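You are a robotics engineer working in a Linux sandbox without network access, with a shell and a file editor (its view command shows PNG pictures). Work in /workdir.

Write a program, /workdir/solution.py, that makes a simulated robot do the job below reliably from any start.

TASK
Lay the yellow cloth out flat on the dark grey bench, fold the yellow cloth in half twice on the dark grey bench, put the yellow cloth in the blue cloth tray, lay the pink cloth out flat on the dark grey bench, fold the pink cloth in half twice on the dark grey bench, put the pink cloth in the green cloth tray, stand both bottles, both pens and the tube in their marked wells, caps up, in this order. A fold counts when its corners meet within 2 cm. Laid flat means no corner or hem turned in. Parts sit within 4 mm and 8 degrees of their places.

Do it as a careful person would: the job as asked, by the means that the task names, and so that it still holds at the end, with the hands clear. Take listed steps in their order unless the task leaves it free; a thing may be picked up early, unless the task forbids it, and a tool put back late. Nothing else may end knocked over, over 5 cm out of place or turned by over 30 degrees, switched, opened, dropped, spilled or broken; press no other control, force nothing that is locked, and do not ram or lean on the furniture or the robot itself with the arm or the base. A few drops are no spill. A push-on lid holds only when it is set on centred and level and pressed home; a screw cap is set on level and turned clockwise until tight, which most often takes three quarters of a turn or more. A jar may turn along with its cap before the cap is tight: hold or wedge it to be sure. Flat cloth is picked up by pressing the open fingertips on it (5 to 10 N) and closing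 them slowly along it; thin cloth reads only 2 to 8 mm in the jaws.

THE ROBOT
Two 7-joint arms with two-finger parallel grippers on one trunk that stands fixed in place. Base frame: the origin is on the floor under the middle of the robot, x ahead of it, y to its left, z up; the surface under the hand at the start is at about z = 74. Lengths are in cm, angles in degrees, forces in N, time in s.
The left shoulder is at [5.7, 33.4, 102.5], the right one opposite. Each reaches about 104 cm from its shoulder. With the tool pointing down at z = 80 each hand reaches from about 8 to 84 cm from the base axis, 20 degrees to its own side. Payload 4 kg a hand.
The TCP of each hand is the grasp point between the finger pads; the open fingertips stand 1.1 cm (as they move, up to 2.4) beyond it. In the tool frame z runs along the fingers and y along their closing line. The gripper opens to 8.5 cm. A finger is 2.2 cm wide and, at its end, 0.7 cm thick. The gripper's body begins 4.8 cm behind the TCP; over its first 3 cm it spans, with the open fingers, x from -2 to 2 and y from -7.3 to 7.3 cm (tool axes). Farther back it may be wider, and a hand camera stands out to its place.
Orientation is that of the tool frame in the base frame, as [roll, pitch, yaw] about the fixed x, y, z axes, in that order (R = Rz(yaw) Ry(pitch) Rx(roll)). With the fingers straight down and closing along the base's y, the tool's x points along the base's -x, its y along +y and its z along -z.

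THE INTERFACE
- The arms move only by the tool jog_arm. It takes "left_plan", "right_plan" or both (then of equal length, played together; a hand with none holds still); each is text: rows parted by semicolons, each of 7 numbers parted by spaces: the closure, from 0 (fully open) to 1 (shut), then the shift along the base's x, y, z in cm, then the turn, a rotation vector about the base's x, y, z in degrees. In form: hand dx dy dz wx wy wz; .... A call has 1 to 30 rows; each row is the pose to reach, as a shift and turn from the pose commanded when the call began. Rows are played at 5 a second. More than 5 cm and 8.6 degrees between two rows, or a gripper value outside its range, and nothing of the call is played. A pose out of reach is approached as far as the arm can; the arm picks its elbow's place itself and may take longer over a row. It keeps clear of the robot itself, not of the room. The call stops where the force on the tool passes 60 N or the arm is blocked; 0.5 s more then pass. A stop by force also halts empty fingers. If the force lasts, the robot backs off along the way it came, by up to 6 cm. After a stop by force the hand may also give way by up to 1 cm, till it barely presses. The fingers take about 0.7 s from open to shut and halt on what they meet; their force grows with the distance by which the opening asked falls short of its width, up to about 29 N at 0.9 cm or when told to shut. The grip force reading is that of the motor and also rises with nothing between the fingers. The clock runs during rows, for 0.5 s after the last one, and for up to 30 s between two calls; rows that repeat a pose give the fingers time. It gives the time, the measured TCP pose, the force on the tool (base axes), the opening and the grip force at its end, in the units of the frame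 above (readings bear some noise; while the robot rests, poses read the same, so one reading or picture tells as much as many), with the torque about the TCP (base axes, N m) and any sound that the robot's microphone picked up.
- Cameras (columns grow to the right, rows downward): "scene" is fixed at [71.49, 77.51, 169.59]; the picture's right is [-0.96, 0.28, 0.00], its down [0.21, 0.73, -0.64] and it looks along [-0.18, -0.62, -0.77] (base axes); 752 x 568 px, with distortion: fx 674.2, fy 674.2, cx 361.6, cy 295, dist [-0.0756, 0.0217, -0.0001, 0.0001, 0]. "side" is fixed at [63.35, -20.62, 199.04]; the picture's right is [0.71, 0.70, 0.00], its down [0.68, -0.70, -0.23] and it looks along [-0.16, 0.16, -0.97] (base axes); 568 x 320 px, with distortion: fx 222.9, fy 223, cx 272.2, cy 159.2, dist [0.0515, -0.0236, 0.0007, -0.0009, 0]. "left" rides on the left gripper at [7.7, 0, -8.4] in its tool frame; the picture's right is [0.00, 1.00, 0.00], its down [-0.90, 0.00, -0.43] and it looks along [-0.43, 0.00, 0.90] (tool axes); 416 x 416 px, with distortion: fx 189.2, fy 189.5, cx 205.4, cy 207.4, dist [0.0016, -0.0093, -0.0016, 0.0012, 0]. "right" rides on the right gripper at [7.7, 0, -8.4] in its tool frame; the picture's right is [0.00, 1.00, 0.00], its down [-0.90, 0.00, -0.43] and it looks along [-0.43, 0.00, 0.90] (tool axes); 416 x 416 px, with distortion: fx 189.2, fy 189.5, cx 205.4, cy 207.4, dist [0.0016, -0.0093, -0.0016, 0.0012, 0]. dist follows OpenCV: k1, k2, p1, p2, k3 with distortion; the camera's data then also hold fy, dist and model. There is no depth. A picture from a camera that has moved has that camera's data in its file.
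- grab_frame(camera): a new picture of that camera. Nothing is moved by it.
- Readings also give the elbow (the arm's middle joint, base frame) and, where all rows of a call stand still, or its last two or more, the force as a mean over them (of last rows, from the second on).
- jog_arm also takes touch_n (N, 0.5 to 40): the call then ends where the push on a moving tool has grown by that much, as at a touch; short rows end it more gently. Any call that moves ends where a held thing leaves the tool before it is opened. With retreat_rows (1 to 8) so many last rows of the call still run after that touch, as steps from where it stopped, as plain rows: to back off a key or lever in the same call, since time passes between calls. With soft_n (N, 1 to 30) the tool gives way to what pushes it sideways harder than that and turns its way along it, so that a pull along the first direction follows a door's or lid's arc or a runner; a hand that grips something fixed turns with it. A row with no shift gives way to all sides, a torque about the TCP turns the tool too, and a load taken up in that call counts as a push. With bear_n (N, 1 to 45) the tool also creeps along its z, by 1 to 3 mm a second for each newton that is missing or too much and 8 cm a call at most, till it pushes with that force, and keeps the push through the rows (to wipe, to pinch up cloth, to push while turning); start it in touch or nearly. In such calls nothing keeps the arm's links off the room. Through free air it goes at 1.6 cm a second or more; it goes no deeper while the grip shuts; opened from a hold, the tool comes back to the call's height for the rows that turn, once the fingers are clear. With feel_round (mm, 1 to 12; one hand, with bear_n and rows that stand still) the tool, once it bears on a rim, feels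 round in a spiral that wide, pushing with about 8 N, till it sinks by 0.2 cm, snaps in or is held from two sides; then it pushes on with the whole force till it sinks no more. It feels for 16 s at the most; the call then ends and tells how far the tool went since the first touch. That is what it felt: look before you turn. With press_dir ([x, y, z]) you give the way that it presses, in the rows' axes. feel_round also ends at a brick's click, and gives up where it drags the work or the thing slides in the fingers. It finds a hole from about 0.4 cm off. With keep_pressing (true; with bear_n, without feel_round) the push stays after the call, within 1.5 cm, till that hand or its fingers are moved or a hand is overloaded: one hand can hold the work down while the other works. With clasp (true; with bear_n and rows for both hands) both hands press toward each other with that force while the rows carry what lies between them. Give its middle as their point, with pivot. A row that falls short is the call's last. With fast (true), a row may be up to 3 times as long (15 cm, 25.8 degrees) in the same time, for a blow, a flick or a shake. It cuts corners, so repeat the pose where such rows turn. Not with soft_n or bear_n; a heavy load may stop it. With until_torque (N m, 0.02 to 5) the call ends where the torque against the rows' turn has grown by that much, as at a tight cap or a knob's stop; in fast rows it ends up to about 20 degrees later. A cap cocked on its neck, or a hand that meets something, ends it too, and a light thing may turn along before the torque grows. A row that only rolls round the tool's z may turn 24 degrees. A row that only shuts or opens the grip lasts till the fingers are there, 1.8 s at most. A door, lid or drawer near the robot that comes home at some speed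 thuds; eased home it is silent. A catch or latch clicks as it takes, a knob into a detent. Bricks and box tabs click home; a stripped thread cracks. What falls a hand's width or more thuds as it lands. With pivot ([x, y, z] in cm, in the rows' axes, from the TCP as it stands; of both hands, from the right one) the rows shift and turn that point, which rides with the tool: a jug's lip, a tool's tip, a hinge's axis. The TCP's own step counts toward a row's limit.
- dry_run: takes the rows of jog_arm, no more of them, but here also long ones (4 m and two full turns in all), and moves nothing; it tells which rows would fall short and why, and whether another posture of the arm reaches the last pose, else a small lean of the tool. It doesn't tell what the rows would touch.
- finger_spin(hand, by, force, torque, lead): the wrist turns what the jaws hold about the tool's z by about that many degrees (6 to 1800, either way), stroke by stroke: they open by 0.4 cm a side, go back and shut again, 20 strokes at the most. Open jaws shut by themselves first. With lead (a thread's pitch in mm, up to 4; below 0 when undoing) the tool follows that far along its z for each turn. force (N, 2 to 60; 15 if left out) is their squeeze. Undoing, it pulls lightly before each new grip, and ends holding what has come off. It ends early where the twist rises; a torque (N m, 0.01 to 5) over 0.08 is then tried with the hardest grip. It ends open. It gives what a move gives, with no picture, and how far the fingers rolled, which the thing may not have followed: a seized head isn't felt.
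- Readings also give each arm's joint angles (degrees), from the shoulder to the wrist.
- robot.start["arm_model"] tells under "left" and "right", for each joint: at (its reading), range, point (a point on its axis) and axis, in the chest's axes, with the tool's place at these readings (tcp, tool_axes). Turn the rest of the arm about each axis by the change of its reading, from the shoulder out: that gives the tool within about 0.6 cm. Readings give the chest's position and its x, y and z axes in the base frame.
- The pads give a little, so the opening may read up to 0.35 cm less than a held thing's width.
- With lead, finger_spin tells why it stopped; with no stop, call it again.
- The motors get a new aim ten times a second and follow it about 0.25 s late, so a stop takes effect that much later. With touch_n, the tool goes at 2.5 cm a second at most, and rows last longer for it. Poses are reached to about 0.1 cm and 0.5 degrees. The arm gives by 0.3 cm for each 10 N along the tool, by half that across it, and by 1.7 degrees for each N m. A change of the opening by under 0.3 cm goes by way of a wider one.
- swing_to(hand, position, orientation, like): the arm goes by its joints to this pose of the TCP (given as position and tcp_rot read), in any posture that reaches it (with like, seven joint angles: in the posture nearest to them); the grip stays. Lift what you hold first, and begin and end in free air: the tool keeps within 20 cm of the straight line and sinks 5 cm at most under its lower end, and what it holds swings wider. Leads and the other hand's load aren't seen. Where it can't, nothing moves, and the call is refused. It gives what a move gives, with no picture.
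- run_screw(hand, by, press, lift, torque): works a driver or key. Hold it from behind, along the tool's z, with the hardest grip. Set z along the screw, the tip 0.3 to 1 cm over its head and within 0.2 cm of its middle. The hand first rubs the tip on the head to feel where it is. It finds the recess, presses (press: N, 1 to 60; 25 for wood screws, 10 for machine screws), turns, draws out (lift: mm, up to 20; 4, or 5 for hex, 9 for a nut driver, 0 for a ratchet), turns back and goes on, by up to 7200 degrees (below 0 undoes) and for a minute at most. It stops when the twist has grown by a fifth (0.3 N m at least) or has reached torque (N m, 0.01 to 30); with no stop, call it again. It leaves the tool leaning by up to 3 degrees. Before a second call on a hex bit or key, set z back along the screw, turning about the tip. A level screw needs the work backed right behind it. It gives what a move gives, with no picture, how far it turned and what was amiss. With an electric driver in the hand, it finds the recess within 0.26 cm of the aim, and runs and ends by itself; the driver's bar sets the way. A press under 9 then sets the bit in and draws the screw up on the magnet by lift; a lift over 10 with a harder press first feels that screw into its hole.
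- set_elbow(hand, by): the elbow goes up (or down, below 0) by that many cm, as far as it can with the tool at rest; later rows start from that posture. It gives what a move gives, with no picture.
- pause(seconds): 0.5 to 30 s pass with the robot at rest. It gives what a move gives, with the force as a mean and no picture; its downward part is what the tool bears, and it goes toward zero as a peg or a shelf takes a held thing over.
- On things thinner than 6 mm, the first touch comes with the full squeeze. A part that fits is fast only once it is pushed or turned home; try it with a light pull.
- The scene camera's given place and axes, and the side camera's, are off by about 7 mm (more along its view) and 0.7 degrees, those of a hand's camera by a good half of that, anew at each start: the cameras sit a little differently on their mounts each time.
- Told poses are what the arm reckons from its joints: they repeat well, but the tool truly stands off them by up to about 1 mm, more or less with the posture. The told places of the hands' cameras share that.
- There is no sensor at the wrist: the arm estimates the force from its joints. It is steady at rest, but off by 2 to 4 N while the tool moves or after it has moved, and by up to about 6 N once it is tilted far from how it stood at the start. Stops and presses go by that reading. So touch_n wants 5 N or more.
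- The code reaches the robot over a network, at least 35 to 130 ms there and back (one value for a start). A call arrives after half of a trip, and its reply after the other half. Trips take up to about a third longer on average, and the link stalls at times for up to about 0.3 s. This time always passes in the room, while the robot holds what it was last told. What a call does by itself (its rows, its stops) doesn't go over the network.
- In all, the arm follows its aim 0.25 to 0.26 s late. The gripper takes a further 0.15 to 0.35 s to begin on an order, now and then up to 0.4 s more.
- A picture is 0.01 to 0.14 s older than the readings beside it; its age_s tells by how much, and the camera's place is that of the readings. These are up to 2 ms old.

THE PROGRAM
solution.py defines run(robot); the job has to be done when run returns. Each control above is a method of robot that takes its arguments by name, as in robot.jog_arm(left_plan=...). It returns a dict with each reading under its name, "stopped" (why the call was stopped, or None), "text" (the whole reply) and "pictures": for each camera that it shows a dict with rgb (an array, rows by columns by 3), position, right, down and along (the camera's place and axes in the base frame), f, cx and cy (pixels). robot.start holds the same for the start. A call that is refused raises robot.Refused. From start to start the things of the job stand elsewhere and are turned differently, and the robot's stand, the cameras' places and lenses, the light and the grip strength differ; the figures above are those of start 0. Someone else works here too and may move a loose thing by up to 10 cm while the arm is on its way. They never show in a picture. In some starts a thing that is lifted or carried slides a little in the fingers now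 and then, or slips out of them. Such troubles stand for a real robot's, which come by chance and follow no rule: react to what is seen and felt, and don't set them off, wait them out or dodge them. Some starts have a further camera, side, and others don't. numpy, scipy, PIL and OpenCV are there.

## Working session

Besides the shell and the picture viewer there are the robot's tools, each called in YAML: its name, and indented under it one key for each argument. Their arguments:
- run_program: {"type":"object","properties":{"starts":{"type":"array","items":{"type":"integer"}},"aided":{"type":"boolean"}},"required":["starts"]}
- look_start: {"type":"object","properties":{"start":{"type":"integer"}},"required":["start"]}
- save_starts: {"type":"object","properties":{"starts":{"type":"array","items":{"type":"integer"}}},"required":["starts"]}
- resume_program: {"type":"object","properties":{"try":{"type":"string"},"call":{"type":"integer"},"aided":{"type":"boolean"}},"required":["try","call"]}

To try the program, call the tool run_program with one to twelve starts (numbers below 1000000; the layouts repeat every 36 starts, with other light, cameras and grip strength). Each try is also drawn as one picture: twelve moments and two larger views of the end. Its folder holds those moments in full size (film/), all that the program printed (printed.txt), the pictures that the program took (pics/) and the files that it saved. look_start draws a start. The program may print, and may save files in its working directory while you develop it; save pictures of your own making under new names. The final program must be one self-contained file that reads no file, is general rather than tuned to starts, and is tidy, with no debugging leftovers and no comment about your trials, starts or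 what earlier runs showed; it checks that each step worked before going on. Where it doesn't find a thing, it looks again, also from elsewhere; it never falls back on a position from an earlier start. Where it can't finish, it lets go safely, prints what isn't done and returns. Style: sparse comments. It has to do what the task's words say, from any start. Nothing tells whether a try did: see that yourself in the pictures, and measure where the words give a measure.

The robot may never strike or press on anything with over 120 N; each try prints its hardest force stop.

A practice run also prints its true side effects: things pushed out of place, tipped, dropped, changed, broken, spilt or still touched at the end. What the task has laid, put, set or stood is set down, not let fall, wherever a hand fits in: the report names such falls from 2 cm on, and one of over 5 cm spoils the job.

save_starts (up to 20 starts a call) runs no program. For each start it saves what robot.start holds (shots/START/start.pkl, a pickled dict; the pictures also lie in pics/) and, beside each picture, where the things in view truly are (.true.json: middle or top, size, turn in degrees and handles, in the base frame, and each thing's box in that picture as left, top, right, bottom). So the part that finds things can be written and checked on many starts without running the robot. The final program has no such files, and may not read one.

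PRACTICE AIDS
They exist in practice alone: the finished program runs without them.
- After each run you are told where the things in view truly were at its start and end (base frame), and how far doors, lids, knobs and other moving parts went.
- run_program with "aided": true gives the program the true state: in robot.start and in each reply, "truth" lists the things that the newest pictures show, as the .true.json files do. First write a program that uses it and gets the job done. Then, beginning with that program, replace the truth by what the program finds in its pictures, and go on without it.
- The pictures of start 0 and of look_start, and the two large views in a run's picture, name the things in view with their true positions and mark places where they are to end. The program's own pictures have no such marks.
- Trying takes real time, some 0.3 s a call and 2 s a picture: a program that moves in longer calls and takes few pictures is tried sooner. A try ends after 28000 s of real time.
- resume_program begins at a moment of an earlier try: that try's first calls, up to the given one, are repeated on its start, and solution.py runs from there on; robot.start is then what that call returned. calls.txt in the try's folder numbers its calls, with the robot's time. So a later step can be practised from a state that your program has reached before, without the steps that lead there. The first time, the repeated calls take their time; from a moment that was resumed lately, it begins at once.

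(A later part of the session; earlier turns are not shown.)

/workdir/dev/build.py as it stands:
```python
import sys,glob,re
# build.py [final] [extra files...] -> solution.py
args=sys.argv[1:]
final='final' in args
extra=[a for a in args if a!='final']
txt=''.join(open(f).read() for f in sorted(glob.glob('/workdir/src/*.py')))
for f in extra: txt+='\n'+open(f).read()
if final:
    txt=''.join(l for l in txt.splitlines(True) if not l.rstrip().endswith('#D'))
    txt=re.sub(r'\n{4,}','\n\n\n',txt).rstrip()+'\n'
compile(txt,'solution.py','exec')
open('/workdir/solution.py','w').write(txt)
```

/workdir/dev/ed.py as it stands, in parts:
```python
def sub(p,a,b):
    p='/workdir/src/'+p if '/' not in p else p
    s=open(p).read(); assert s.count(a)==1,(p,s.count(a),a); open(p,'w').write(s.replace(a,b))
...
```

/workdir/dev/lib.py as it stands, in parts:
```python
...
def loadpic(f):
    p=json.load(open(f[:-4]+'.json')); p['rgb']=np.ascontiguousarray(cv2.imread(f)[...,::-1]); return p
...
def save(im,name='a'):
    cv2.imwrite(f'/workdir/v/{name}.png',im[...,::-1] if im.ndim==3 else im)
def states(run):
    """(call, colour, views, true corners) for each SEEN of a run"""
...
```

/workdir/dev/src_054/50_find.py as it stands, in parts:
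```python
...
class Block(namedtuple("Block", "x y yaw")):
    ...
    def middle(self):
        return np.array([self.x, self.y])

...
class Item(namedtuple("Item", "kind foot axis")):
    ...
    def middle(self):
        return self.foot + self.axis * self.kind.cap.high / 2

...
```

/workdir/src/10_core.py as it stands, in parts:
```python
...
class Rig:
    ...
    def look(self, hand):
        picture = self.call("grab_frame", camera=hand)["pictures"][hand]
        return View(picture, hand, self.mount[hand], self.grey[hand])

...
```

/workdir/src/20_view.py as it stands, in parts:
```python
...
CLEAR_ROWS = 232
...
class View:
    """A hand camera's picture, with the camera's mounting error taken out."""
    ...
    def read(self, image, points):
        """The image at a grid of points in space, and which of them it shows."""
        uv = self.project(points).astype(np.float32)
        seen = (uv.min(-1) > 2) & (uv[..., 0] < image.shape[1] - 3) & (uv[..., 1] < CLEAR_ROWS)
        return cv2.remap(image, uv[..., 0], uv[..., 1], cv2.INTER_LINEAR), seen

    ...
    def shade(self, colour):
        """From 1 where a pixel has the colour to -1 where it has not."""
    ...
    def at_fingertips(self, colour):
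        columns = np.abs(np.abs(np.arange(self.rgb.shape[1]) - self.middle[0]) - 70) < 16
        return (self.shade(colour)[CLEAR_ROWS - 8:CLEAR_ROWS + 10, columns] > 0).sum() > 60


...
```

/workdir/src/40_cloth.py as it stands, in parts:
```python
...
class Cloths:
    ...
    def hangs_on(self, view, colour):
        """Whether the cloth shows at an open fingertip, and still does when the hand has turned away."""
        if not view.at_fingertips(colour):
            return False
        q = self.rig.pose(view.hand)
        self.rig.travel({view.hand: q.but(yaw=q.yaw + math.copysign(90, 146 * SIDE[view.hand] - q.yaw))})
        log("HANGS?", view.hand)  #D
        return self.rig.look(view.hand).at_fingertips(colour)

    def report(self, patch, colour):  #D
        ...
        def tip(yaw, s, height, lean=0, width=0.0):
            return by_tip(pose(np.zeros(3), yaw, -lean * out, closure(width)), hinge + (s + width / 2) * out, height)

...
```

```bash
cd /workdir && cat src/60_kit.py; cat dev/mock.py
```

```text
# ---------------------------------------------------------------- the kit

KIT_YAWS = range(-15, 286, 15)
PROBES = [(0, 0), (0.3, 0), (-0.3, 0), (0, 0.25), (0, -0.25), (0.6, 0), (-0.6, 0), (0.9, 0), (-0.9, 0)]
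Grip = namedtuple("Grip", "height yaw tilt end_yaw end_tilt")


def grip_pose(item, grip):
    """The open hand round the thing; it leans only about its closing line, so that the pads lie along the thing."""
    width = 2 * item.kind.body.radius
    if item.standing:
        q = pose(np.zeros(3), grip.yaw, grip.tilt * heading(grip.yaw))
        q = q.but(p=item.foot + grip.height * UP - q.axes[:, 2])
    else:
        yaw = wrap(bearing(item.axis), grip.yaw, 180)
        q = touching((item.foot + grip.height * item.axis)[:2], yaw, grip.tilt * heading(yaw), width, BENCH + max(0.15, width / 2 - 1.2))
    return q.but(grip=closure(width + 2.4))


def end_pose(item, grip, foot):
    """The hand with the thing's foot at its new place."""
    start = grip_pose(item, grip)
    yaw = start.yaw + grip.end_yaw - grip.yaw if grip.end_tilt == grip.tilt and not item.standing else grip.end_yaw
    q = pose(np.zeros(3), yaw, grip.end_tilt * heading(yaw), closure(2 * item.kind.body.radius + 1.2))
    return q.but(p=foot - q.axes @ start.axes.T @ (item.foot - start.p))


class Kit:
    """The bottles, the pens and the tube, all handled by the left hand."""

    hand = "left"

    def __init__(self, rig):
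        self.rig = rig
        self.block, self.measured = None, False
        self.items, self.placed = {}, []
        self.taken, self.blocked = None, []

    @property
    def empty(self):
        return [kind for kind in KIT if kind not in self.placed]

    def in_well(self, kind):
        return Item(kind, at(self.block.place(kind.well), WELL_FLOOR), UP)

    def obstacles(self, but=None):
        things = [self.in_well(kind) if kind in self.placed else self.items.get(kind) for kind in KIT if kind is not but]
        return np.concatenate([thing.spheres() for thing in [self.block, *things] if thing] + [np.zeros((0, 4))])

    def raised(self, q, load=0.0):
        """The pose, high enough for the hand and a load that hangs so far below it to pass over the kit."""
        top = max([BENCH + 9.5] + [WELL_FLOOR + kind.cap.high for kind in self.placed])
        under = max(load, (q.p[2] - q.spheres()[:, 2] + q.spheres()[:, 3]).max())
        return q.but(p=at(q.p, max(q.p[2], top + 1.5 + under)))

    def way_to(self, q, load=0.0):
        here = self.rig.pose(self.hand)
        ends = [self.raised(here, load), self.raised(q, load)]
        return [reaching(self.hand, end.but(p=at(end.p, max(e.p[2] for e in ends)))) for end in ends] + [q]

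    def go(self, q, load=0.0):
        way = self.way_to(q, load)
        if self.rig.move({self.hand: way}) and not (load and self.rig.width(self.hand) < 0.5):
            self.rig.travel({self.hand: way[1]})
            self.rig.travel({self.hand: q})

    # ---- looking

    def view_of(self, xy, yaw, height):
        """A picture from about straight above a place."""
        self.go(reaching(self.hand, pose(at(xy + 7.7 * heading(yaw), BENCH + height), yaw)))
        return self.rig.look(self.hand)

    def view_across(self, xy, yaw, height):
        """A picture that shows the side of a thing that stands there."""
        return self.view_of(xy - 9 * heading(yaw), yaw, height)

    def search(self, find, last=None):
        """Looks from place after place, first round where it last was, till find gives something for the views."""
        places = [(46, 22, 170), (46, 40, 120), (66, 36, 200), (66, 16, 150), (34, 30, 200), (44, 2, 120)]
        views = []
        for x, y, yaw in ([] if last is None else [(*last[:2] - 7 * heading(150), 150)]) + places:
            views.append(self.view_of(np.array([x, y]), yaw, 30))
            found = find(views)
            if found:
                return found
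        return None

    def locate(self, kind, views=(), last=None):
        item = find_item(kind, views, self.block) or self.search(lambda views: find_item(kind, views, self.block), last)
        if not item:
            raise Trouble(f"the {kind.name} was not found")
        self.items[kind] = item

    def locate_all(self, views):
        self.block = find_block(views, self.empty) or self.search(lambda views: find_block(views, self.empty))
        if not self.block:
            raise Trouble("the kit block was not found")
        for kind in KIT:
            self.locate(kind, views)

    def measure(self):
        """Finds the block's exact place; the first time from two sides, which also trues the camera."""
        rig, hand = self.rig, self.hand
        for attempt in range(3):
            near = float(np.clip(rig.pose(hand).yaw, 110, 230)) if attempt == 0 else 100 + 50 * attempt
            views = [self.view_of(self.block.middle, yaw, 20 + 6 * attempt) for yaw in ([near] if self.measured else [75, 250])]
            for rough in (self.block, None):
                rough = rough or find_block(views, self.empty)
                block, mount = fit_block(views, rough, self.empty, rig.mount[hand], not self.measured) if rough else (None, None)
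                if block:
                    self.block, rig.mount[hand], self.measured = block, mount, True
                    log("TRUE block", rig.thing("kit block") and [rig.thing("kit block")[k] for k in ("centre", "yaw")])  #D
                    return views
        raise Trouble("the wells were not found")

    # ---- choosing a grip

    def crowding(self, q, obstacles):
        spheres = q.spheres()
        room = min(gap(spheres, obstacles), (spheres[12:, 2] - spheres[12:, 3]).min() - BENCH)
        return math.inf if room < -0.3 else 4 * max(0, 1.2 - room) ** 2

    def grips(self, item, foot, upright):
        """The ways to take the thing and to set it down, cheapest first."""
        obstacles = self.obstacles(but=item.kind)
        if item.standing:
            starts = [(yaw, tilt, tilt) for tilt in range(-40, 41, 10) for yaw in KIT_YAWS]
        else:
            yaws = [yaw for yaw in bearing(item.axis) + np.arange(-360, 541, 180) if KIT_YAWS[0] - 20 < yaw < KIT_YAWS[-1] + 15]
            starts = [(yaw, -side * tilt, side * (90 * upright - tilt)) for yaw in yaws for tilt in (45, 38, 30, 20, 10, 0)
                      for side in [np.sign(heading(yaw) @ item.axis[:2])]]

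        heights = (6.0, 8.5, 11.0) if item.kind.cap.high > 12 else (5.7, 6.8)

        def cost(q):
            if not (in_reach(self.hand, q) and in_reach(self.hand, self.raised(q, 7))):
                return math.inf
            return self.crowding(q, obstacles) + norm(q.lean) / 25 + (abs(q.yaw - 146) / 110) ** 2 + max(0, 34 - norm(q.wrist - SHOULDER[self.hand])) / 6

        found, ends = [], {}
        for height, (yaw, tilt, end_tilt) in itertools.product(heights, starts):
            first = cost(grip_pose(item, Grip(height, yaw, tilt, 0, 0))) + 0.25 * (height - heights[0])
            for end_yaw in (KIT_YAWS if upright else [yaw]) if first < math.inf else ():
                grip, end = Grip(height, yaw, tilt, end_yaw, end_tilt), (height, end_yaw, end_tilt)
                if end not in ends:
                    q = end_pose(item, grip, foot)
                    ends[end] = cost(q) + 10 * sum(norm(q.axes - other.axes) < 0.6 for other in self.blocked)
                found.append((first + ends[end] + abs(end_yaw - yaw) / 150, grip))
        self.costs = sorted(found)[:1]  #D
        return [grip for total, grip in sorted(found) if total < math.inf]

    def plan(self, item, foot, upright):
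        tried = []
        for grip in self.grips(item, foot, upright):
            if all(np.abs(np.subtract(grip, other))[1:].sum() > 25 for other in tried):
                start, end = grip_pose(item, grip), end_pose(item, grip, foot)
                if self.rig.can_follow(self.hand, self.way_to(start) + [self.raised(start, 9), reaching(self.hand, self.raised(end, 9)), end]):
                    log("GRIP", item.kind.name, np.array(grip, float), "tried", len(tried))  #D
                    return grip
                tried.append(grip)
                if len(tried) > 40:
                    break
        raise Trouble(f"the hand has no way to take the {item.kind.name}")

    # ---- moves

    def holds(self, kind):
        return -0.6 < self.rig.width(self.hand) - 2 * kind.body.radius < 0.3

    def release(self, kind):
        rig, hand = self.rig, self.hand
        self.taken = None
        rig.play({hand: [rig.pose(hand).but(grip=closure(2 * kind.body.radius + 1.2))] * 3})
        rig.move({hand: reaching(hand, self.raised(rig.pose(hand)))}, step=3)

    def pick(self, kind, foot, upright):
        """Looks again from just above the thing, grips it and lifts it; gives the grip."""
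        rig, hand, confirmed = self.rig, self.hand, False
        for _ in range(7):
            item = self.items[kind]
            grip = self.plan(item, foot, upright)
            self.go(grip_pose(item, grip).shifted([0, 0, 7]))
            view = rig.look(hand)
            seen, fit = item.refined([view])
            log("LOOK", kind.name, seen.middle, seen.axis, fit, seen.likeness([view]), "TRUE", rig.thing(kind.name) and [rig.thing(kind.name)[k] for k in ("centre", "yaw", "tilt")])  #D
            if fit < LIKELY and confirmed and seen.likeness([view]).mean() > 0.1:  # from straight above, little of a body shows
                seen = item
            elif fit < LIKELY:
                self.locate(kind, last=item.middle)
                confirmed = norm(self.items[kind].foot - item.foot) < 1.5
                continue
            self.items[kind] = seen
            if norm(seen.foot - item.foot) > 0.9:
                continue
            q = grip_pose(seen, grip)
            if not rig.move({hand: [q.shifted([0, 0, 4]), q]}, step=1.2):
                rig.play({hand: [q.but(grip=g) for g in np.linspace(q.grip, 1, 6)[1:]]})
                if self.holds(kind):
                    self.taken = kind, q
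                    rig.move({hand: self.raised(q, 7).but(grip=1.0)}, step=2.5)
                    if self.holds(kind):
                        return grip
            self.release(kind)
            self.locate(kind, last=item.middle)
        raise Trouble(f"the {kind.name} could not be picked up")

    def set_down(self, kind, q):
        """Lowers the thing till it touches the bench and lets go."""
        self.go(q.but(grip=1.0).shifted([0, 0, 3.5]), load=9)
        if self.holds(kind):
            self.rig.move({self.hand: q.but(grip=1.0).shifted([0, 0, -0.1])}, step=0.4, touch_n=7)
        self.release(kind)

    def insert(self, kind, q):
        """Lowers the thing into its well, probing beside the spot while it meets the rim; tells whether it is in."""
        rig, hand = self.rig, self.hand
        rim = BLOCK_TOP - WELL_FLOOR
        q = q.but(grip=1.0)
        self.go(q.shifted([0, 0, rim + 3.5]), load=9)
        rig.call("grab_frame", camera=hand); t = rig.thing(kind.name); log("HOVER", kind.name, "well", self.block.place(kind.well), "expect z", WELL_FLOOR + rim + 3.5 + kind.cap.high / 2, "TRUE", t and [t[k] for k in ("centre", "yaw", "tilt")])  #D
        for ahead, aside in PROBES:
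            if not self.holds(kind):
                return False
            spot = q.p[:2] + ahead * heading(q.yaw) + aside * heading(q.yaw + 90)
            rig.move({hand: [q.but(p=at(spot, z)) for z in (rig.pose(hand).p[2], q.p[2] - 0.3)]}, step=0.35, touch_n=7)
            here = rig.pose(hand)
            log("INSERT", kind.name, (ahead, aside), "height", here.p[2] - q.p[2])  #D
            if here.p[2] - q.p[2] < rim - 0.9:
                return self.holds(kind)
            rig.move({hand: here.but(p=at(here.p, max(here.p[2], q.p[2] + rim) + 0.5))})
            if here.p[2] - q.p[2] > rim + 1.6:
                self.blocked.append(q)
                break
        return False

    # ---- steps

    def move_aside(self, kind, foot):
        for _ in range(3):
            upright = self.items[kind].standing
            grip = self.pick(kind, foot, upright)
            item = self.items[kind]
            self.set_down(kind, end_pose(item, grip, foot))
            there = item._replace(foot=foot).middle
            self.locate(kind, [self.view_across(there[:2], 150, 24)], there)
            if norm((self.items[kind].middle - there)[:2]) < 3:
                return
        raise Trouble(f"the {kind.name} could not be moved aside")

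    def stand(self, kind):
        self.measure()
        self.blocked = []
        for _ in range(6):
            grip = self.pick(kind, self.in_well(kind).foot, True)
            item = self.items[kind]
            if not self.insert(kind, end_pose(item, grip, self.in_well(kind).foot)) and self.holds(kind):
                self.set_down(*self.taken)
                self.measure()
                continue
            self.placed.append(kind)
            self.release(kind)
            if self.stands(kind):
                return
            self.placed.pop()
            self.measure()
            if self.stands(kind):
                return self.placed.append(kind)
            self.locate(kind, last=self.block.middle)
        raise Trouble(f"the {kind.name} would not go into its well")

    def stands(self, kind):
        """Whether the well's dark mouth is filled and the thing's colour shows above it."""
        well, coloured = self.block.place(kind.well), int(kind.body.colour == "white")
        mouth = np.array([[at(well + part * kind.body.radius * heading(a), BLOCK_TOP) for a in range(0, 360, 30)] for part in (0.25, 0.6)])
        for yaw in (150, 90, 230, 30):
            view = self.view_across(well, yaw, 24)
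            light = np.median(view.read(view.hsv[..., 2], mouth)[0])
            fit = self.in_well(kind).likeness([view])
            log("STANDS", kind.name, fit, float(light), "TRUE", self.rig.thing(kind.name) and [self.rig.thing(kind.name)[k] for k in ("centre", "tilt")])  #D
            if light > 0.72 and fit[coloured] > -0.62:
                return True
        return False
"""Crude offline robot, only to catch exceptions and slow planning.  python3 dev/mock.py LAYOUT"""
import sys,json,pickle,os,time,numpy as np,cv2
from scipy.spatial.transform import Rotation as R
os.chdir('/workdir/v')
S={}
exec(compile(open('/workdir/solution.py').read(),'/workdir/solution.py','exec'),S)
COL={'white':(235,235,235),'blue':(40,90,200),'red':(200,45,35),'orange':(230,160,30),'black':(20,20,20),'green':(40,160,80),'yellow':(235,200,50),'pink':(235,140,155)}
class Refused(Exception): pass
class Mock:
    Refused=Refused
    def __init__(s,n):
        s.T=json.load(open(f'/workdir/shots/{n}/all.json')); st=pickle.load(open(f'/workdir/shots/{n}/start.pkl','rb'))
        s.cam=st['pictures']['left']; s.clock=0
        s.P={h:np.array(st[h+'_position'],float) for h in ('left','right')}
        s.R={h:R.from_euler('xyz',st[h+'_tcp_rot'],degrees=True).as_matrix() for h in s.P}
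        s.W={h:8.5 for h in s.P}; s.held={h:None for h in s.P}
        s.items={}
        for k in S['KIT']:
            t=s.T[k.name]; ax=np.array([0,0,1.]) if t['tilt']<45 else np.append(S['heading'](t['yaw']-90),0)
            s.items[k.name]=[k,np.array(t['centre'])-ax*k.cap.high/2,ax]
        s.cloth={c:np.array(s.T[c+' cloth']['corners'])[:,:2] for c in ('yellow','pink')}
        for c in s.cloth: s.cloth[c]=s.cloth[c].mean(0)+np.array([[-10,-6],[10,-5],[7,7],[-8,6]])
        s.stage={'yellow':0,'pink':0}
        rng=np.random.default_rng(0); s.dots=np.c_[rng.uniform(25,100,500),rng.uniform(-55,55,500),np.full(500,74.)]
        s.start=s.reply(); s.start['pictures']={h:s.pic(h) for h in s.P}
    def reply(s,**k):
        r={'stopped':None,'text':'','clock':s.clock,'pictures':{},'truth':[v for v in s.T.values()],**k}
        for h in s.P:
            r.update({h+'_position':s.P[h].tolist(),h+'_tcp_rot':R.from_matrix(s.R[h]).as_euler('xyz',degrees=True).tolist(),h+'_force':[0,0,0],h+'_moment':[0,0,0],h+'_gripper_width':s.W[h],h+'_grip_force':25 if s.held[h] else 0,h+'_joint angles':[0]*6+[146-S['SIDE'][h]*S['pose_from'](h,s.P[h],s.R[h],0).yaw],h+'_elbow':[0,0,0]})
        return r
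    def pic(s,h):
        A=s.R[h]; p=dict(s.cam); p.update(position=s.P[h]+A@[7.7,0,-8.4],right=A@[0,1,0],down=A@[-.9026,0,-.4306],along=A@[-.4306,0,.9026],rgb=None)
        v=S['View'](p,h,np.zeros(6)); im=np.full((832,832,3),80,np.uint8)
        def poly(pts,c):
            pts=np.array(pts,float).reshape(-1,3)
            if ((pts-v.place)@v.axes[:,2]).min()<2: return
            uv=v.project(pts)*2+.5
            if np.abs(uv).max()<6000: cv2.fillConvexPoly(im,cv2.convexHull(np.round(uv*8).astype(np.int32)),c,cv2.LINE_8,3)
        ring=np.array([S['heading'](a) for a in range(0,360,15)])
        for d in s.dots: poly(d+np.c_[ring[::4]*.4,np.zeros(6)],(110,110,110))
        for c in ('blue','green'):
            t=s.T[c+' cloth tray']; poly([[t['centre'][0]+a,t['centre'][1]+b,76.5] for a in(-9.75,9.75) for b in(-9.75,9.75)],COL[c])
        for c,q in s.cloth.items(): poly(np.c_[q,np.full(len(q),74.2)],COL[c])
        t=s.T['kit block']; B=S['Block'](*t['centre'][:2],t['yaw'])
        poly([[*B.place([a,b]),77] for a in(-8.5,8.5) for b in(-5.5,5.5)],COL['white'])
        for k in S['KIT']:
            poly(np.c_[B.place(k.well)+ring*(k.body.radius+.12),np.full(24,77)],(90,90,90))
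            poly([[*B.place(np.add(k.well,[a,b-k.body.radius-.8])),77] for a in(-2,2) for b in(-.45,.45)],COL[k.body.colour])
        for k,f,ax in sorted(s.items.values(),key=lambda i:-np.linalg.norm(i[1]-v.place)):
            u=S['unit'](np.cross(ax,[1,.1,.1])); rr=ring@[u,np.cross(ax,u)]
            for part in (k.body,k.cap):
                poly([f+ax*z+rr*part.radius for z in(max(part.low,2.5*(ax[2]>.9 and f[2]>74.3)),part.high)],(95,95,95) if part.colour=='white' else COL[part.colour])
                if ax[2]>.5: poly(f+ax*part.high+rr*part.radius,COL[part.colour])
        p['rgb']=cv2.resize(im,(416,416),interpolation=cv2.INTER_AREA); return p
    def grab_frame(s,camera): s.clock+=.1; return s.reply(pictures={camera:s.pic(camera)} if camera in s.P else {})
    def swing_to(s,hand,position,orientation,like=None):
        s.P[hand]=np.array(position,float); s.R[hand]=R.from_euler('xyz',orientation,degrees=True).as_matrix(); print('swing',hand); return s.reply()
    def dry_run(s,**k): return s.reply()
    def pause(s,seconds): s.clock+=seconds; return s.reply()
    def jog_arm(s,**k):
        plans={h:np.array([r.split() for r in k[h+'_plan'].split(';')],float) for h in s.P if h+'_plan' in k}
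        assert len({len(p) for p in plans.values()})==1,'unequal'
        s.clock+=.2*len(next(iter(plans.values())))+.5
        for h,rows in plans.items():
            assert len(rows)<=30 and np.isfinite(rows).all() and rows[:,0].min()>=0 and rows[:,0].max()<=1
            p0,R0=s.P[h].copy(),s.R[h].copy()
            for r in rows:
                p,A=p0+r[1:4],R.from_rotvec(r[4:],degrees=True).as_matrix()@R0
                if 'bear_n' in k: p[2]=74+S['tip_length'](8.5*(1-r[0])) if not isinstance(s.held[h],tuple) else p[2]
                else: assert np.linalg.norm(p-s.P[h])<=(15 if k.get('fast') else 5.001),('step',np.linalg.norm(p-s.P[h]))
                assert np.degrees(R.from_matrix(A@s.R[h].T).magnitude())<=8.6,'turn'
                if np.linalg.norm(p-30.95*A[:,2]-S['SHOULDER'][h])>72.5: print('OUT OF REACH',h,p)
                s.P[h],s.R[h]=p,A; w=8.5*(1-r[0]); H=s.held[h]
                if isinstance(H,tuple):
                    it=s.items[H[0]]; it[1],it[2]=p+A@H[1],A@H[2]
                    if w>2*it[0].body.radius+.3:
                        s.held[h]=None; print('  released',H[0],it[1].round(2),it[2].round(2))
                    else: w=2*it[0].body.radius
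                elif H:
                    if w>1.5:
                        s.held[h]=None
                        if not any(s.held.values()): s.next(H,p)
                    else: w=.3
                else:
                    for n,(kd,f,ax) in s.items.items():
                        d=p-f; t=d@ax
                        if 0<t<kd.cap.high and np.linalg.norm(d-t*ax)<3 and abs((d-t*ax)@A[:,1])<1 and w<2*kd.body.radius: s.held[h]=(n,A.T@(f-p),A.T@ax); w=2*kd.body.radius
                    for c,q in s.cloth.items():
                        if not s.held[h] and w<.3 and np.ptp(rows[:,0])>.03 and np.abs(rows[:,1:3]).max()<.3 and p[2]<79 and cv2.pointPolygonTest(q.astype(np.float32),tuple(p[:2]),True)>-1: s.held[h]=c; w=.3; s.hands=sum(map(bool,s.held.values()))
                s.W[h]=w
        if len(plans)==2 or True:
            g=S['gap'](*(S['pose_from'](h,s.P[h],s.R[h],1-s.W[h]/8.5).spheres() for h in s.P))
            if g<0: print('HANDS TOUCH',round(g,2),s.P)
        return s.reply()
    def next(s,c,p):
        m=(s.P['left']+s.P['right'])[:2]/2; sq=lambda a,b,t=0:np.array([[-a,-b],[a,-b],[a,b],[-a,b]])/2@R.from_euler('z',t,degrees=True).as_matrix()[:2,:2]
        if s.hands==1:
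            s.cloth[c]=s.cloth[c]-s.cloth[c].mean(0)+p[:2]+([0,7.5] if s.stage[c]>3 else [0,5])
        else:
            s.stage[c]+=1; n=s.stage[c]; z=np.array([48,m[1]+7*(n>4)])
            s.cloth[c]={1:z+[[-10,-11],[12,-11],[12,9],[0,12],[-5,5]],2:z+[[-10,-13.7],[12,-13.7],[12,13.7],[-3,13.7]],3:z+sq(27.5,27.5,3),4:z+sq(13.7,27.5,2)}.get(n,z+sq(13.7,13.7,2))
        print('  cloth',c,'stage',s.stage[c],s.cloth[c].mean(0).round(1))
m=Mock(int(sys.argv[1])); t=time.time()
S['run'](m); print('done clock %.0f real %.0f'%(m.clock,time.time()-t))
```

```bash
cd /workdir && sed -i "s/h+'_joint angles':\[0\]\*6+/h+'_joint angles':[0,20,-40,80,0,80]+/" dev/mock.py && python3 dev/build.py && (timeout 250 python3 dev/mock.py 8 2>&1 | tail -40); grep -E "FOLD|RUNWAY|HANGS|UNSNAG" v/log.txt | head
```

```text
  released cleaner bottle [37.95 11.11 73.85] [0. 0. 1.]
  released oil pen [56.26 23.12 74.7 ] [-0.28 -0.96  0.  ]
  cloth pink stage 0 [ 82.5 -15.1]
  cloth pink stage 0 [ 82.5 -15.1]
  cloth yellow stage 1 [ 49.8 -11.3]
  cloth yellow stage 2 [ 50.8 -12.1]
  cloth yellow stage 3 [ 48.  -12.1]
  cloth yellow stage 4 [ 48.  -11.1]
  cloth yellow stage 5 [48.  -9.7]
  cloth yellow stage 5 [ 64.2 -38.5]
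  cloth pink stage 1 [ 49.8 -11.3]
  cloth pink stage 2 [ 50.8 -12.1]
  cloth pink stage 3 [ 48.  -12.1]
  cloth pink stage 4 [ 48.  -11.1]
  cloth pink stage 5 [48.  -9.7]
  cloth pink stage 5 [ 41.8 -38.5]
  released alcohol bottle [64.99 18.27 74.2 ] [0. 0. 1.]
  released cleaner bottle [66.98 23.63 74.05] [0. 0. 1.]
  released flux pen [70.79 19.   74.16] [-0. -0.  1.]
  released oil pen [72.87 24.27 74.14] [-0. -0.  1.]
  released swab tube [68.94 28.66 74.2 ] [0. 0. 1.]
done clock 553 real 21
HANGS? right
FOLD True variant 1 [([48.5, -0.3, 76.3], 87, [-0.0, -0.0]), ([47.3, -24.0, 76.3], -93, [-0.0, -0.0])]
RUNWAY 2.08 [56.0, -11.1] [1.0, 0.0] 21
FOLD False variant 1 [([42.9, -11.0, 76.4], 178, [16.0, -1.0]), ([53.7, -11.4, 76.4], -182, [-16.0, 1.0])]
RUNWAY 3.53 [52.0, -16.6] [0.0, -1.0] 21
FOLD True variant 1 [([48.5, -0.4, 76.3], 87, [-0.0, -0.0]), ([47.3, -24.0, 76.3], -93, [-0.0, -0.0])]
RUNWAY 1.55 [46.0, -11.1] [-1.0, 0.0] 28
FOLD False variant 1 [([42.1, -10.9, 76.4], 178, [16.0, -1.0]), ([52.9, -11.4, 76.4], -182, [-16.0, 1.0])]
RUNWAY 3.36 [52.0, -16.6] [0.0, -1.0] 21
```

```bash
cd /workdir && cat dev/lib.py | head -60; cat dev/r2.py; ls runs | tail -20
```

```text
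import sys,glob,json,pickle,os,numpy as np,cv2
os.chdir('/workdir/v')
exec(''.join(open(f).read() for f in sorted(glob.glob('/workdir/src/*.py'))))
def log(*a): print(*[np.round(x, 2).tolist() if isinstance(x, (np.ndarray, float)) else x for x in a])
def loadpic(f):
    p=json.load(open(f[:-4]+'.json')); p['rgb']=np.ascontiguousarray(cv2.imread(f)[...,::-1]); return p
def truth(s): return json.load(open(f'/workdir/shots/{s%36}/all.json'))
def survey(run,hand):
    vs=[View(p,h,np.zeros(6)) for h,p in pickle.load(open(f'/workdir/runs/{run}/views.pkl','rb')) if h==hand]
    return vs
def save(im,name='a'):
    cv2.imwrite(f'/workdir/v/{name}.png',im[...,::-1] if im.ndim==3 else im)
def states(run):
    """(call, colour, views, true corners) for each SEEN of a run"""
    run=glob.glob('/workdir/runs/'+run)[0]
    f=open(run+'/seen.pkl','rb'); seen=[]
    while True:
        try: seen.append(pickle.load(f))
        except EOFError: break
    L=open(run+'/log.txt').read().splitlines()
    mounts=dict(zip(HANDS,[np.array(eval(l[6:l.index(']')+1])) for l in L if l.startswith('mount')]))
    grabs=[int(l.split()[0][1:]) for l in L if l.startswith('#') and ' grab ' in l]
    fs=sorted(glob.glob(run+'/pics/*.png'),key=lambda f:int(os.path.basename(f).split('_')[0])); fs=fs[len(fs)-len(grabs):]
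    out={}
    for n,col,rim,c in seen:
        vs=[]
        for k in (n-1,n):
            if k in grabs:
                f=fs[grabs.index(k)]; h=f.split('_')[-1][:-4]
                if h in HANDS: vs.append(View(loadpic(f),h,mounts.get(h,np.zeros(6))))
        out[n]=(col,vs,c)
    return out
def crop(im,m,half=19,S=300):
    M=np.array([[-2*half/S/CELL,0,(m[1]+half-MAP_CORNER[1])/CELL],[0,-2*half/S/CELL,(m[0]+half-MAP_CORNER[0])/CELL]])
    return cv2.warpAffine(im,M,(S,S),flags=cv2.INTER_LINEAR|cv2.WARP_INVERSE_MAP)
def px(p,m,half=19,S=300): return (int((m[1]-p[1]+half)/(2*half)*S),int((m[0]-p[0]+half)/(2*half)*S))
def pics(run):
    fs=sorted(glob.glob(f'/workdir/runs/{run}/pics/*.png'),key=lambda f:int(os.path.basename(f).split('_')[0]))
    L=open(f'/workdir/runs/{run}/log.txt').read().splitlines()
    g=[i for i,l in enumerate(L) if l.startswith('#') and ' grab ' in l]
    return fs[len(fs)-len(g):],g,L
def before(run,key):
    """(line, picture file, mount, block) for each log line that starts with key"""
    fs,g,L=pics(run); out=[]; mount=np.zeros(6); block=None
    for i,l in enumerate(L):
        if l.startswith('wells'): mount=np.array(eval(l.split('mount ')[1].split(' misses')[0])); block=Block(*eval(l.split('block ')[1].split(' mount')[0]))
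        if l.startswith(key): out.append((l,fs[max(j for j,x in enumerate(g) if x<i)],mount,block))
    return out
import sys,re,glob,ast,numpy as np
# compact timeline per start
for d in sorted(glob.glob(f'runs/{sys.argv[1]}_start*')):
    if len(sys.argv)>2 and d.split('start')[1] not in sys.argv[2:]: continue
    out=[];n=0;t=0
    for l in open(d+'/log.txt'):
        m=re.match(r'#(\d+) \w+ \d+s t=([\d.]+)',l)
        if m: n,t=int(m[1]),float(m[2]); continue
        w=l.split()
        if not w: continue
        if w[0]=='SEEN':
            c=np.array(ast.literal_eval(l.split(' at ')[1]))
            a=int(w[3]); s=f'{a}'+('F' if 'FLAT' in l else '')+('!' if 'CUT' in l else '')
            g=lambda i,j:np.linalg.norm(c[i,:2]-c[j,:2])
            p=min(([g(0,1),g(2,3)],[g(0,3),g(1,2)]),key=sum)
            mx=max(g(i,j) for i in range(4) for j in range(i))
            if mx<8: s+=f'(q{mx:.1f})'
            elif max(p)<8 and 300<a<480: s+=f'(h{p[0]:.1f},{p[1]:.1f})'
            out.append(s)
        elif w[0]=='ROUND': out.append('>'+(''.join('f' if x=='True' else 'p' for x in re.findall(r'True|False',l)) or 'fetch'))
        elif w[0]=='LAY': out[-1]+=('W' if w[2]=='True' else '')+('+' if w[4]=='1.0' else '-')+('X' if w[-1]=='True' else '')
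        elif w[0]=='FOLD': out.append(f'\n   @{n} FOLD{1 if w[1]=="True" else 2}/{w[3]}')
        elif w[0]=='CORNER': out.append(f'c{w[1]}:{float(l.split("size")[1].split()[0]):.1f}'+('^' if float(w[-1])>0.35 else ''))
        elif w[0]=='RUNWAY': out.append('lean'+w[-1])
        elif w[0]=='EAR': out.append(f'@{n}EAR')
        elif w[0]=='CAUGHT': out.append('caught' if w[1]=='True' else 'missed')
        elif w[0]=='UNMOVED' and float(w[1])>=6: out.append('MOVED')
        elif w[0] in('CROWDED','SHORT','NOSE','STOWED','PARK'): out.append(f'{w[0]}@{n}')
        elif w[0]=='DONE': out.append(f'\n  DONE {w[2]} @{n} t={t:.0f}\n   ')
    print(d,' '.join(out),f'END@{n}')
053_start24
053_start28
053_start3
053_start35
053_start4
053_start7
053_start9
054_start10
054_start12
054_start15
054_start19
054_start22
054_start27
054_start31
054_start38
054_start45
054_start53
054_start6
054_start8
055_start0
```

```bash
cd /workdir && cat > dev/h1.py <<'EOF'
exec(open('/workdir/dev/lib.py').read())
import sys
for run in sorted(glob.glob('/workdir/runs/054_start*')):
    st=states(os.path.basename(run)); pos=[]; n=0
    for k,(col,vs,c) in st.items():
        for v in vs:
            n+=1
            if v.at_fingertips(col): pos.append((k,v.hand))
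    print(os.path.basename(run),n,pos)
for f in ('270_right','273_right'):
    v=View(loadpic(f'/workdir/runs/054_start22/pics/{f}.png'),'right',np.zeros(6)); print(f,v.at_fingertips('yellow'),v.at_fingertips('pink'))
EOF
python3 dev/h1.py 2>&1 | tail -20
```

```text
054_start10 48 [(79, 'right'), (214, 'right')]
054_start12 36 [(145, 'right'), (269, 'left')]
054_start15 64 [(87, 'right'), (103, 'right'), (205, 'right'), (236, 'right'), (284, 'right'), (380, 'left'), (398, 'left'), (430, 'right'), (446, 'right')]
054_start19 54 [(84, 'right')]
054_start22 32 [(231, 'right'), (234, 'right')]
054_start27 79 [(179, 'right'), (195, 'left'), (264, 'right'), (502, 'left')]
054_start31 77 [(282, 'right'), (443, 'right'), (459, 'right'), (478, 'left'), (526, 'right')]
054_start38 77 [(169, 'right'), (233, 'right'), (248, 'left'), (282, 'right'), (449, 'right'), (536, 'left'), (614, 'right')]
054_start45 70 [(104, 'right'), (147, 'left'), (253, 'right'), (498, 'right'), (514, 'right')]
054_start53 64 [(64, 'right')]
054_start6 79 [(278, 'right'), (397, 'right'), (413, 'left'), (515, 'left'), (624, 'right'), (639, 'left')]
054_start8 43 [(153, 'right'), (218, 'right')]
270_right False True
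273_right False True
```

```bash
cd /workdir && cat > dev/h2.py <<'EOF'
exec(open('/workdir/dev/lib.py').read())
import sys
T=[]
for run in sorted(glob.glob('/workdir/runs/054_start*')):
    st=states(os.path.basename(run))
    for k,(col,vs,c) in st.items():
        for v in vs:
            if v.at_fingertips(col):
                im=v.rgb.copy(); m=v.shade(col)>0
                im=cv2.resize(im,(260,260),interpolation=cv2.INTER_AREA)
                cv2.putText(im,f'{run[-2:]} {k} {v.hand[0]} {col[0]}',(5,15),0,.5,(255,255,255),1); T.append(im)
T=T[:18]+T[-6:]
save(np.vstack([np.hstack(T[i:i+6]) for i in range(0,24,6)]))
EOF
python3 dev/h2.py 2>&1 | tail -20
```

```text
(no output)
```

View /workdir/v/a.png

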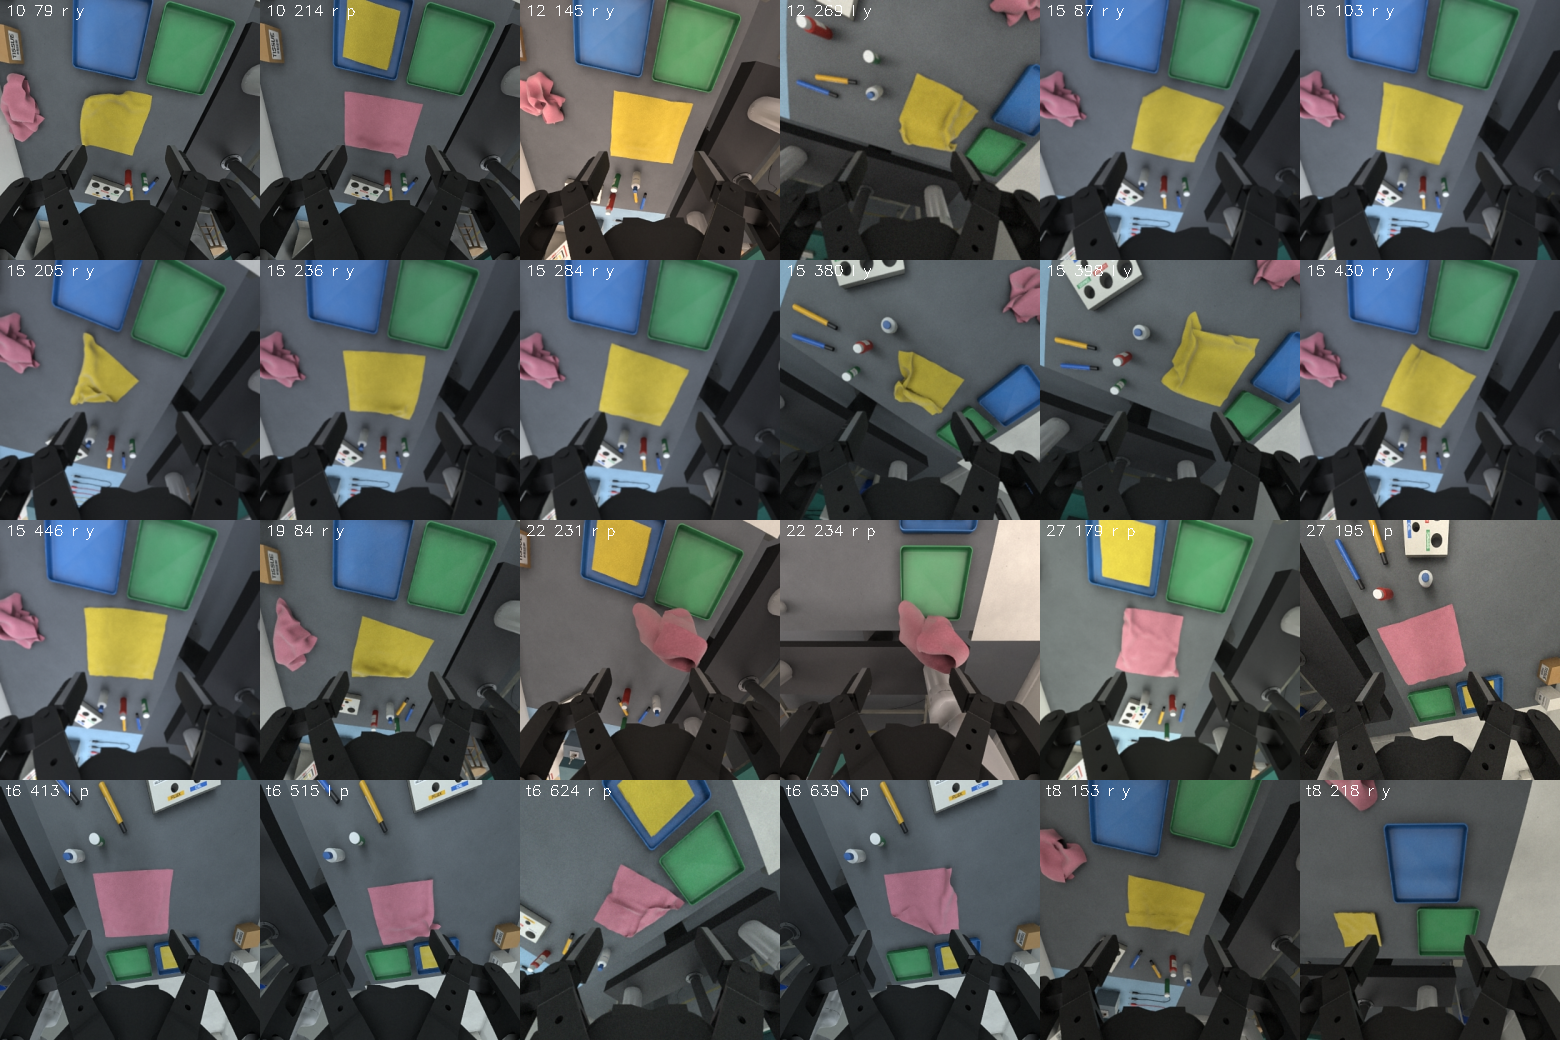

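```bash
cd /workdir && cat > /tmp/e.py <<'EOF'
exec(open('/workdir/dev/ed.py').read())
sub('src/20_view.py','''        columns = np.abs(np.abs(np.arange(self.rgb.shape[1]) - self.middle[0]) - 70) < 16
        return (self.shade(colour)[CLEAR_ROWS - 8:CLEAR_ROWS + 10, columns] > 0).sum() > 60
''','''        """For each open finger, whether the colour shows at its tip."""
        tips = [int(self.middle[0]) + side for side in (-70, 70)]
        return np.array([(self.shade(colour)[CLEAR_ROWS - 8:CLEAR_ROWS + 10, tip - 16:tip + 16] > 0).sum() > 60 for tip in tips])
''')
sub('src/40_cloth.py','''        if not view.at_fingertips(colour):
            return False
''','''        fingers = view.at_fingertips(colour)
        if not fingers.any():
            return False
''')
sub('src/40_cloth.py','''        return self.rig.look(view.hand).at_fingertips(colour)
''','''        return (fingers & self.rig.look(view.hand).at_fingertips(colour)).any()
''')
EOF
cat dev/ed.py; python3 /tmp/e.py; python3 dev/build.py; python3 - <<'EOF'
exec(open('/workdir/dev/lib.py').read())
for f in ('270_right','273_right'):
    v=View(loadpic(f'/workdir/runs/054_start22/pics/{f}.png'),'right',np.zeros(6)); print(f,v.at_fingertips('yellow'),v.at_fingertips('pink'))
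EOF
timeout 250 python3 dev/mock.py 3 2>&1 | tail -4
```

```text
def sub(p,a,b):
    p='/workdir/src/'+p if '/' not in p else p
    s=open(p).read(); assert s.count(a)==1,(p,s.count(a),a); open(p,'w').write(s.replace(a,b))
def between(p,a,b,new):
    p='/workdir/src/'+p if '/' not in p else p
    s=open(p).read(); i=s.index(a); j=s.index(b,i) if b else len(s); open(p,'w').write(s[:i]+new+s[j:])
270_right [False False] [False  True]
273_right [False False] [False  True]
  released flux pen [71.96 24.77 74.16] [0. 0. 1.]
  released oil pen [76.87 21.7  74.16] [ 0. -0.  1.]
  released swab tube [81.74 24.56 74.2 ] [0. 0. 1.]
done clock 549 real 22
```

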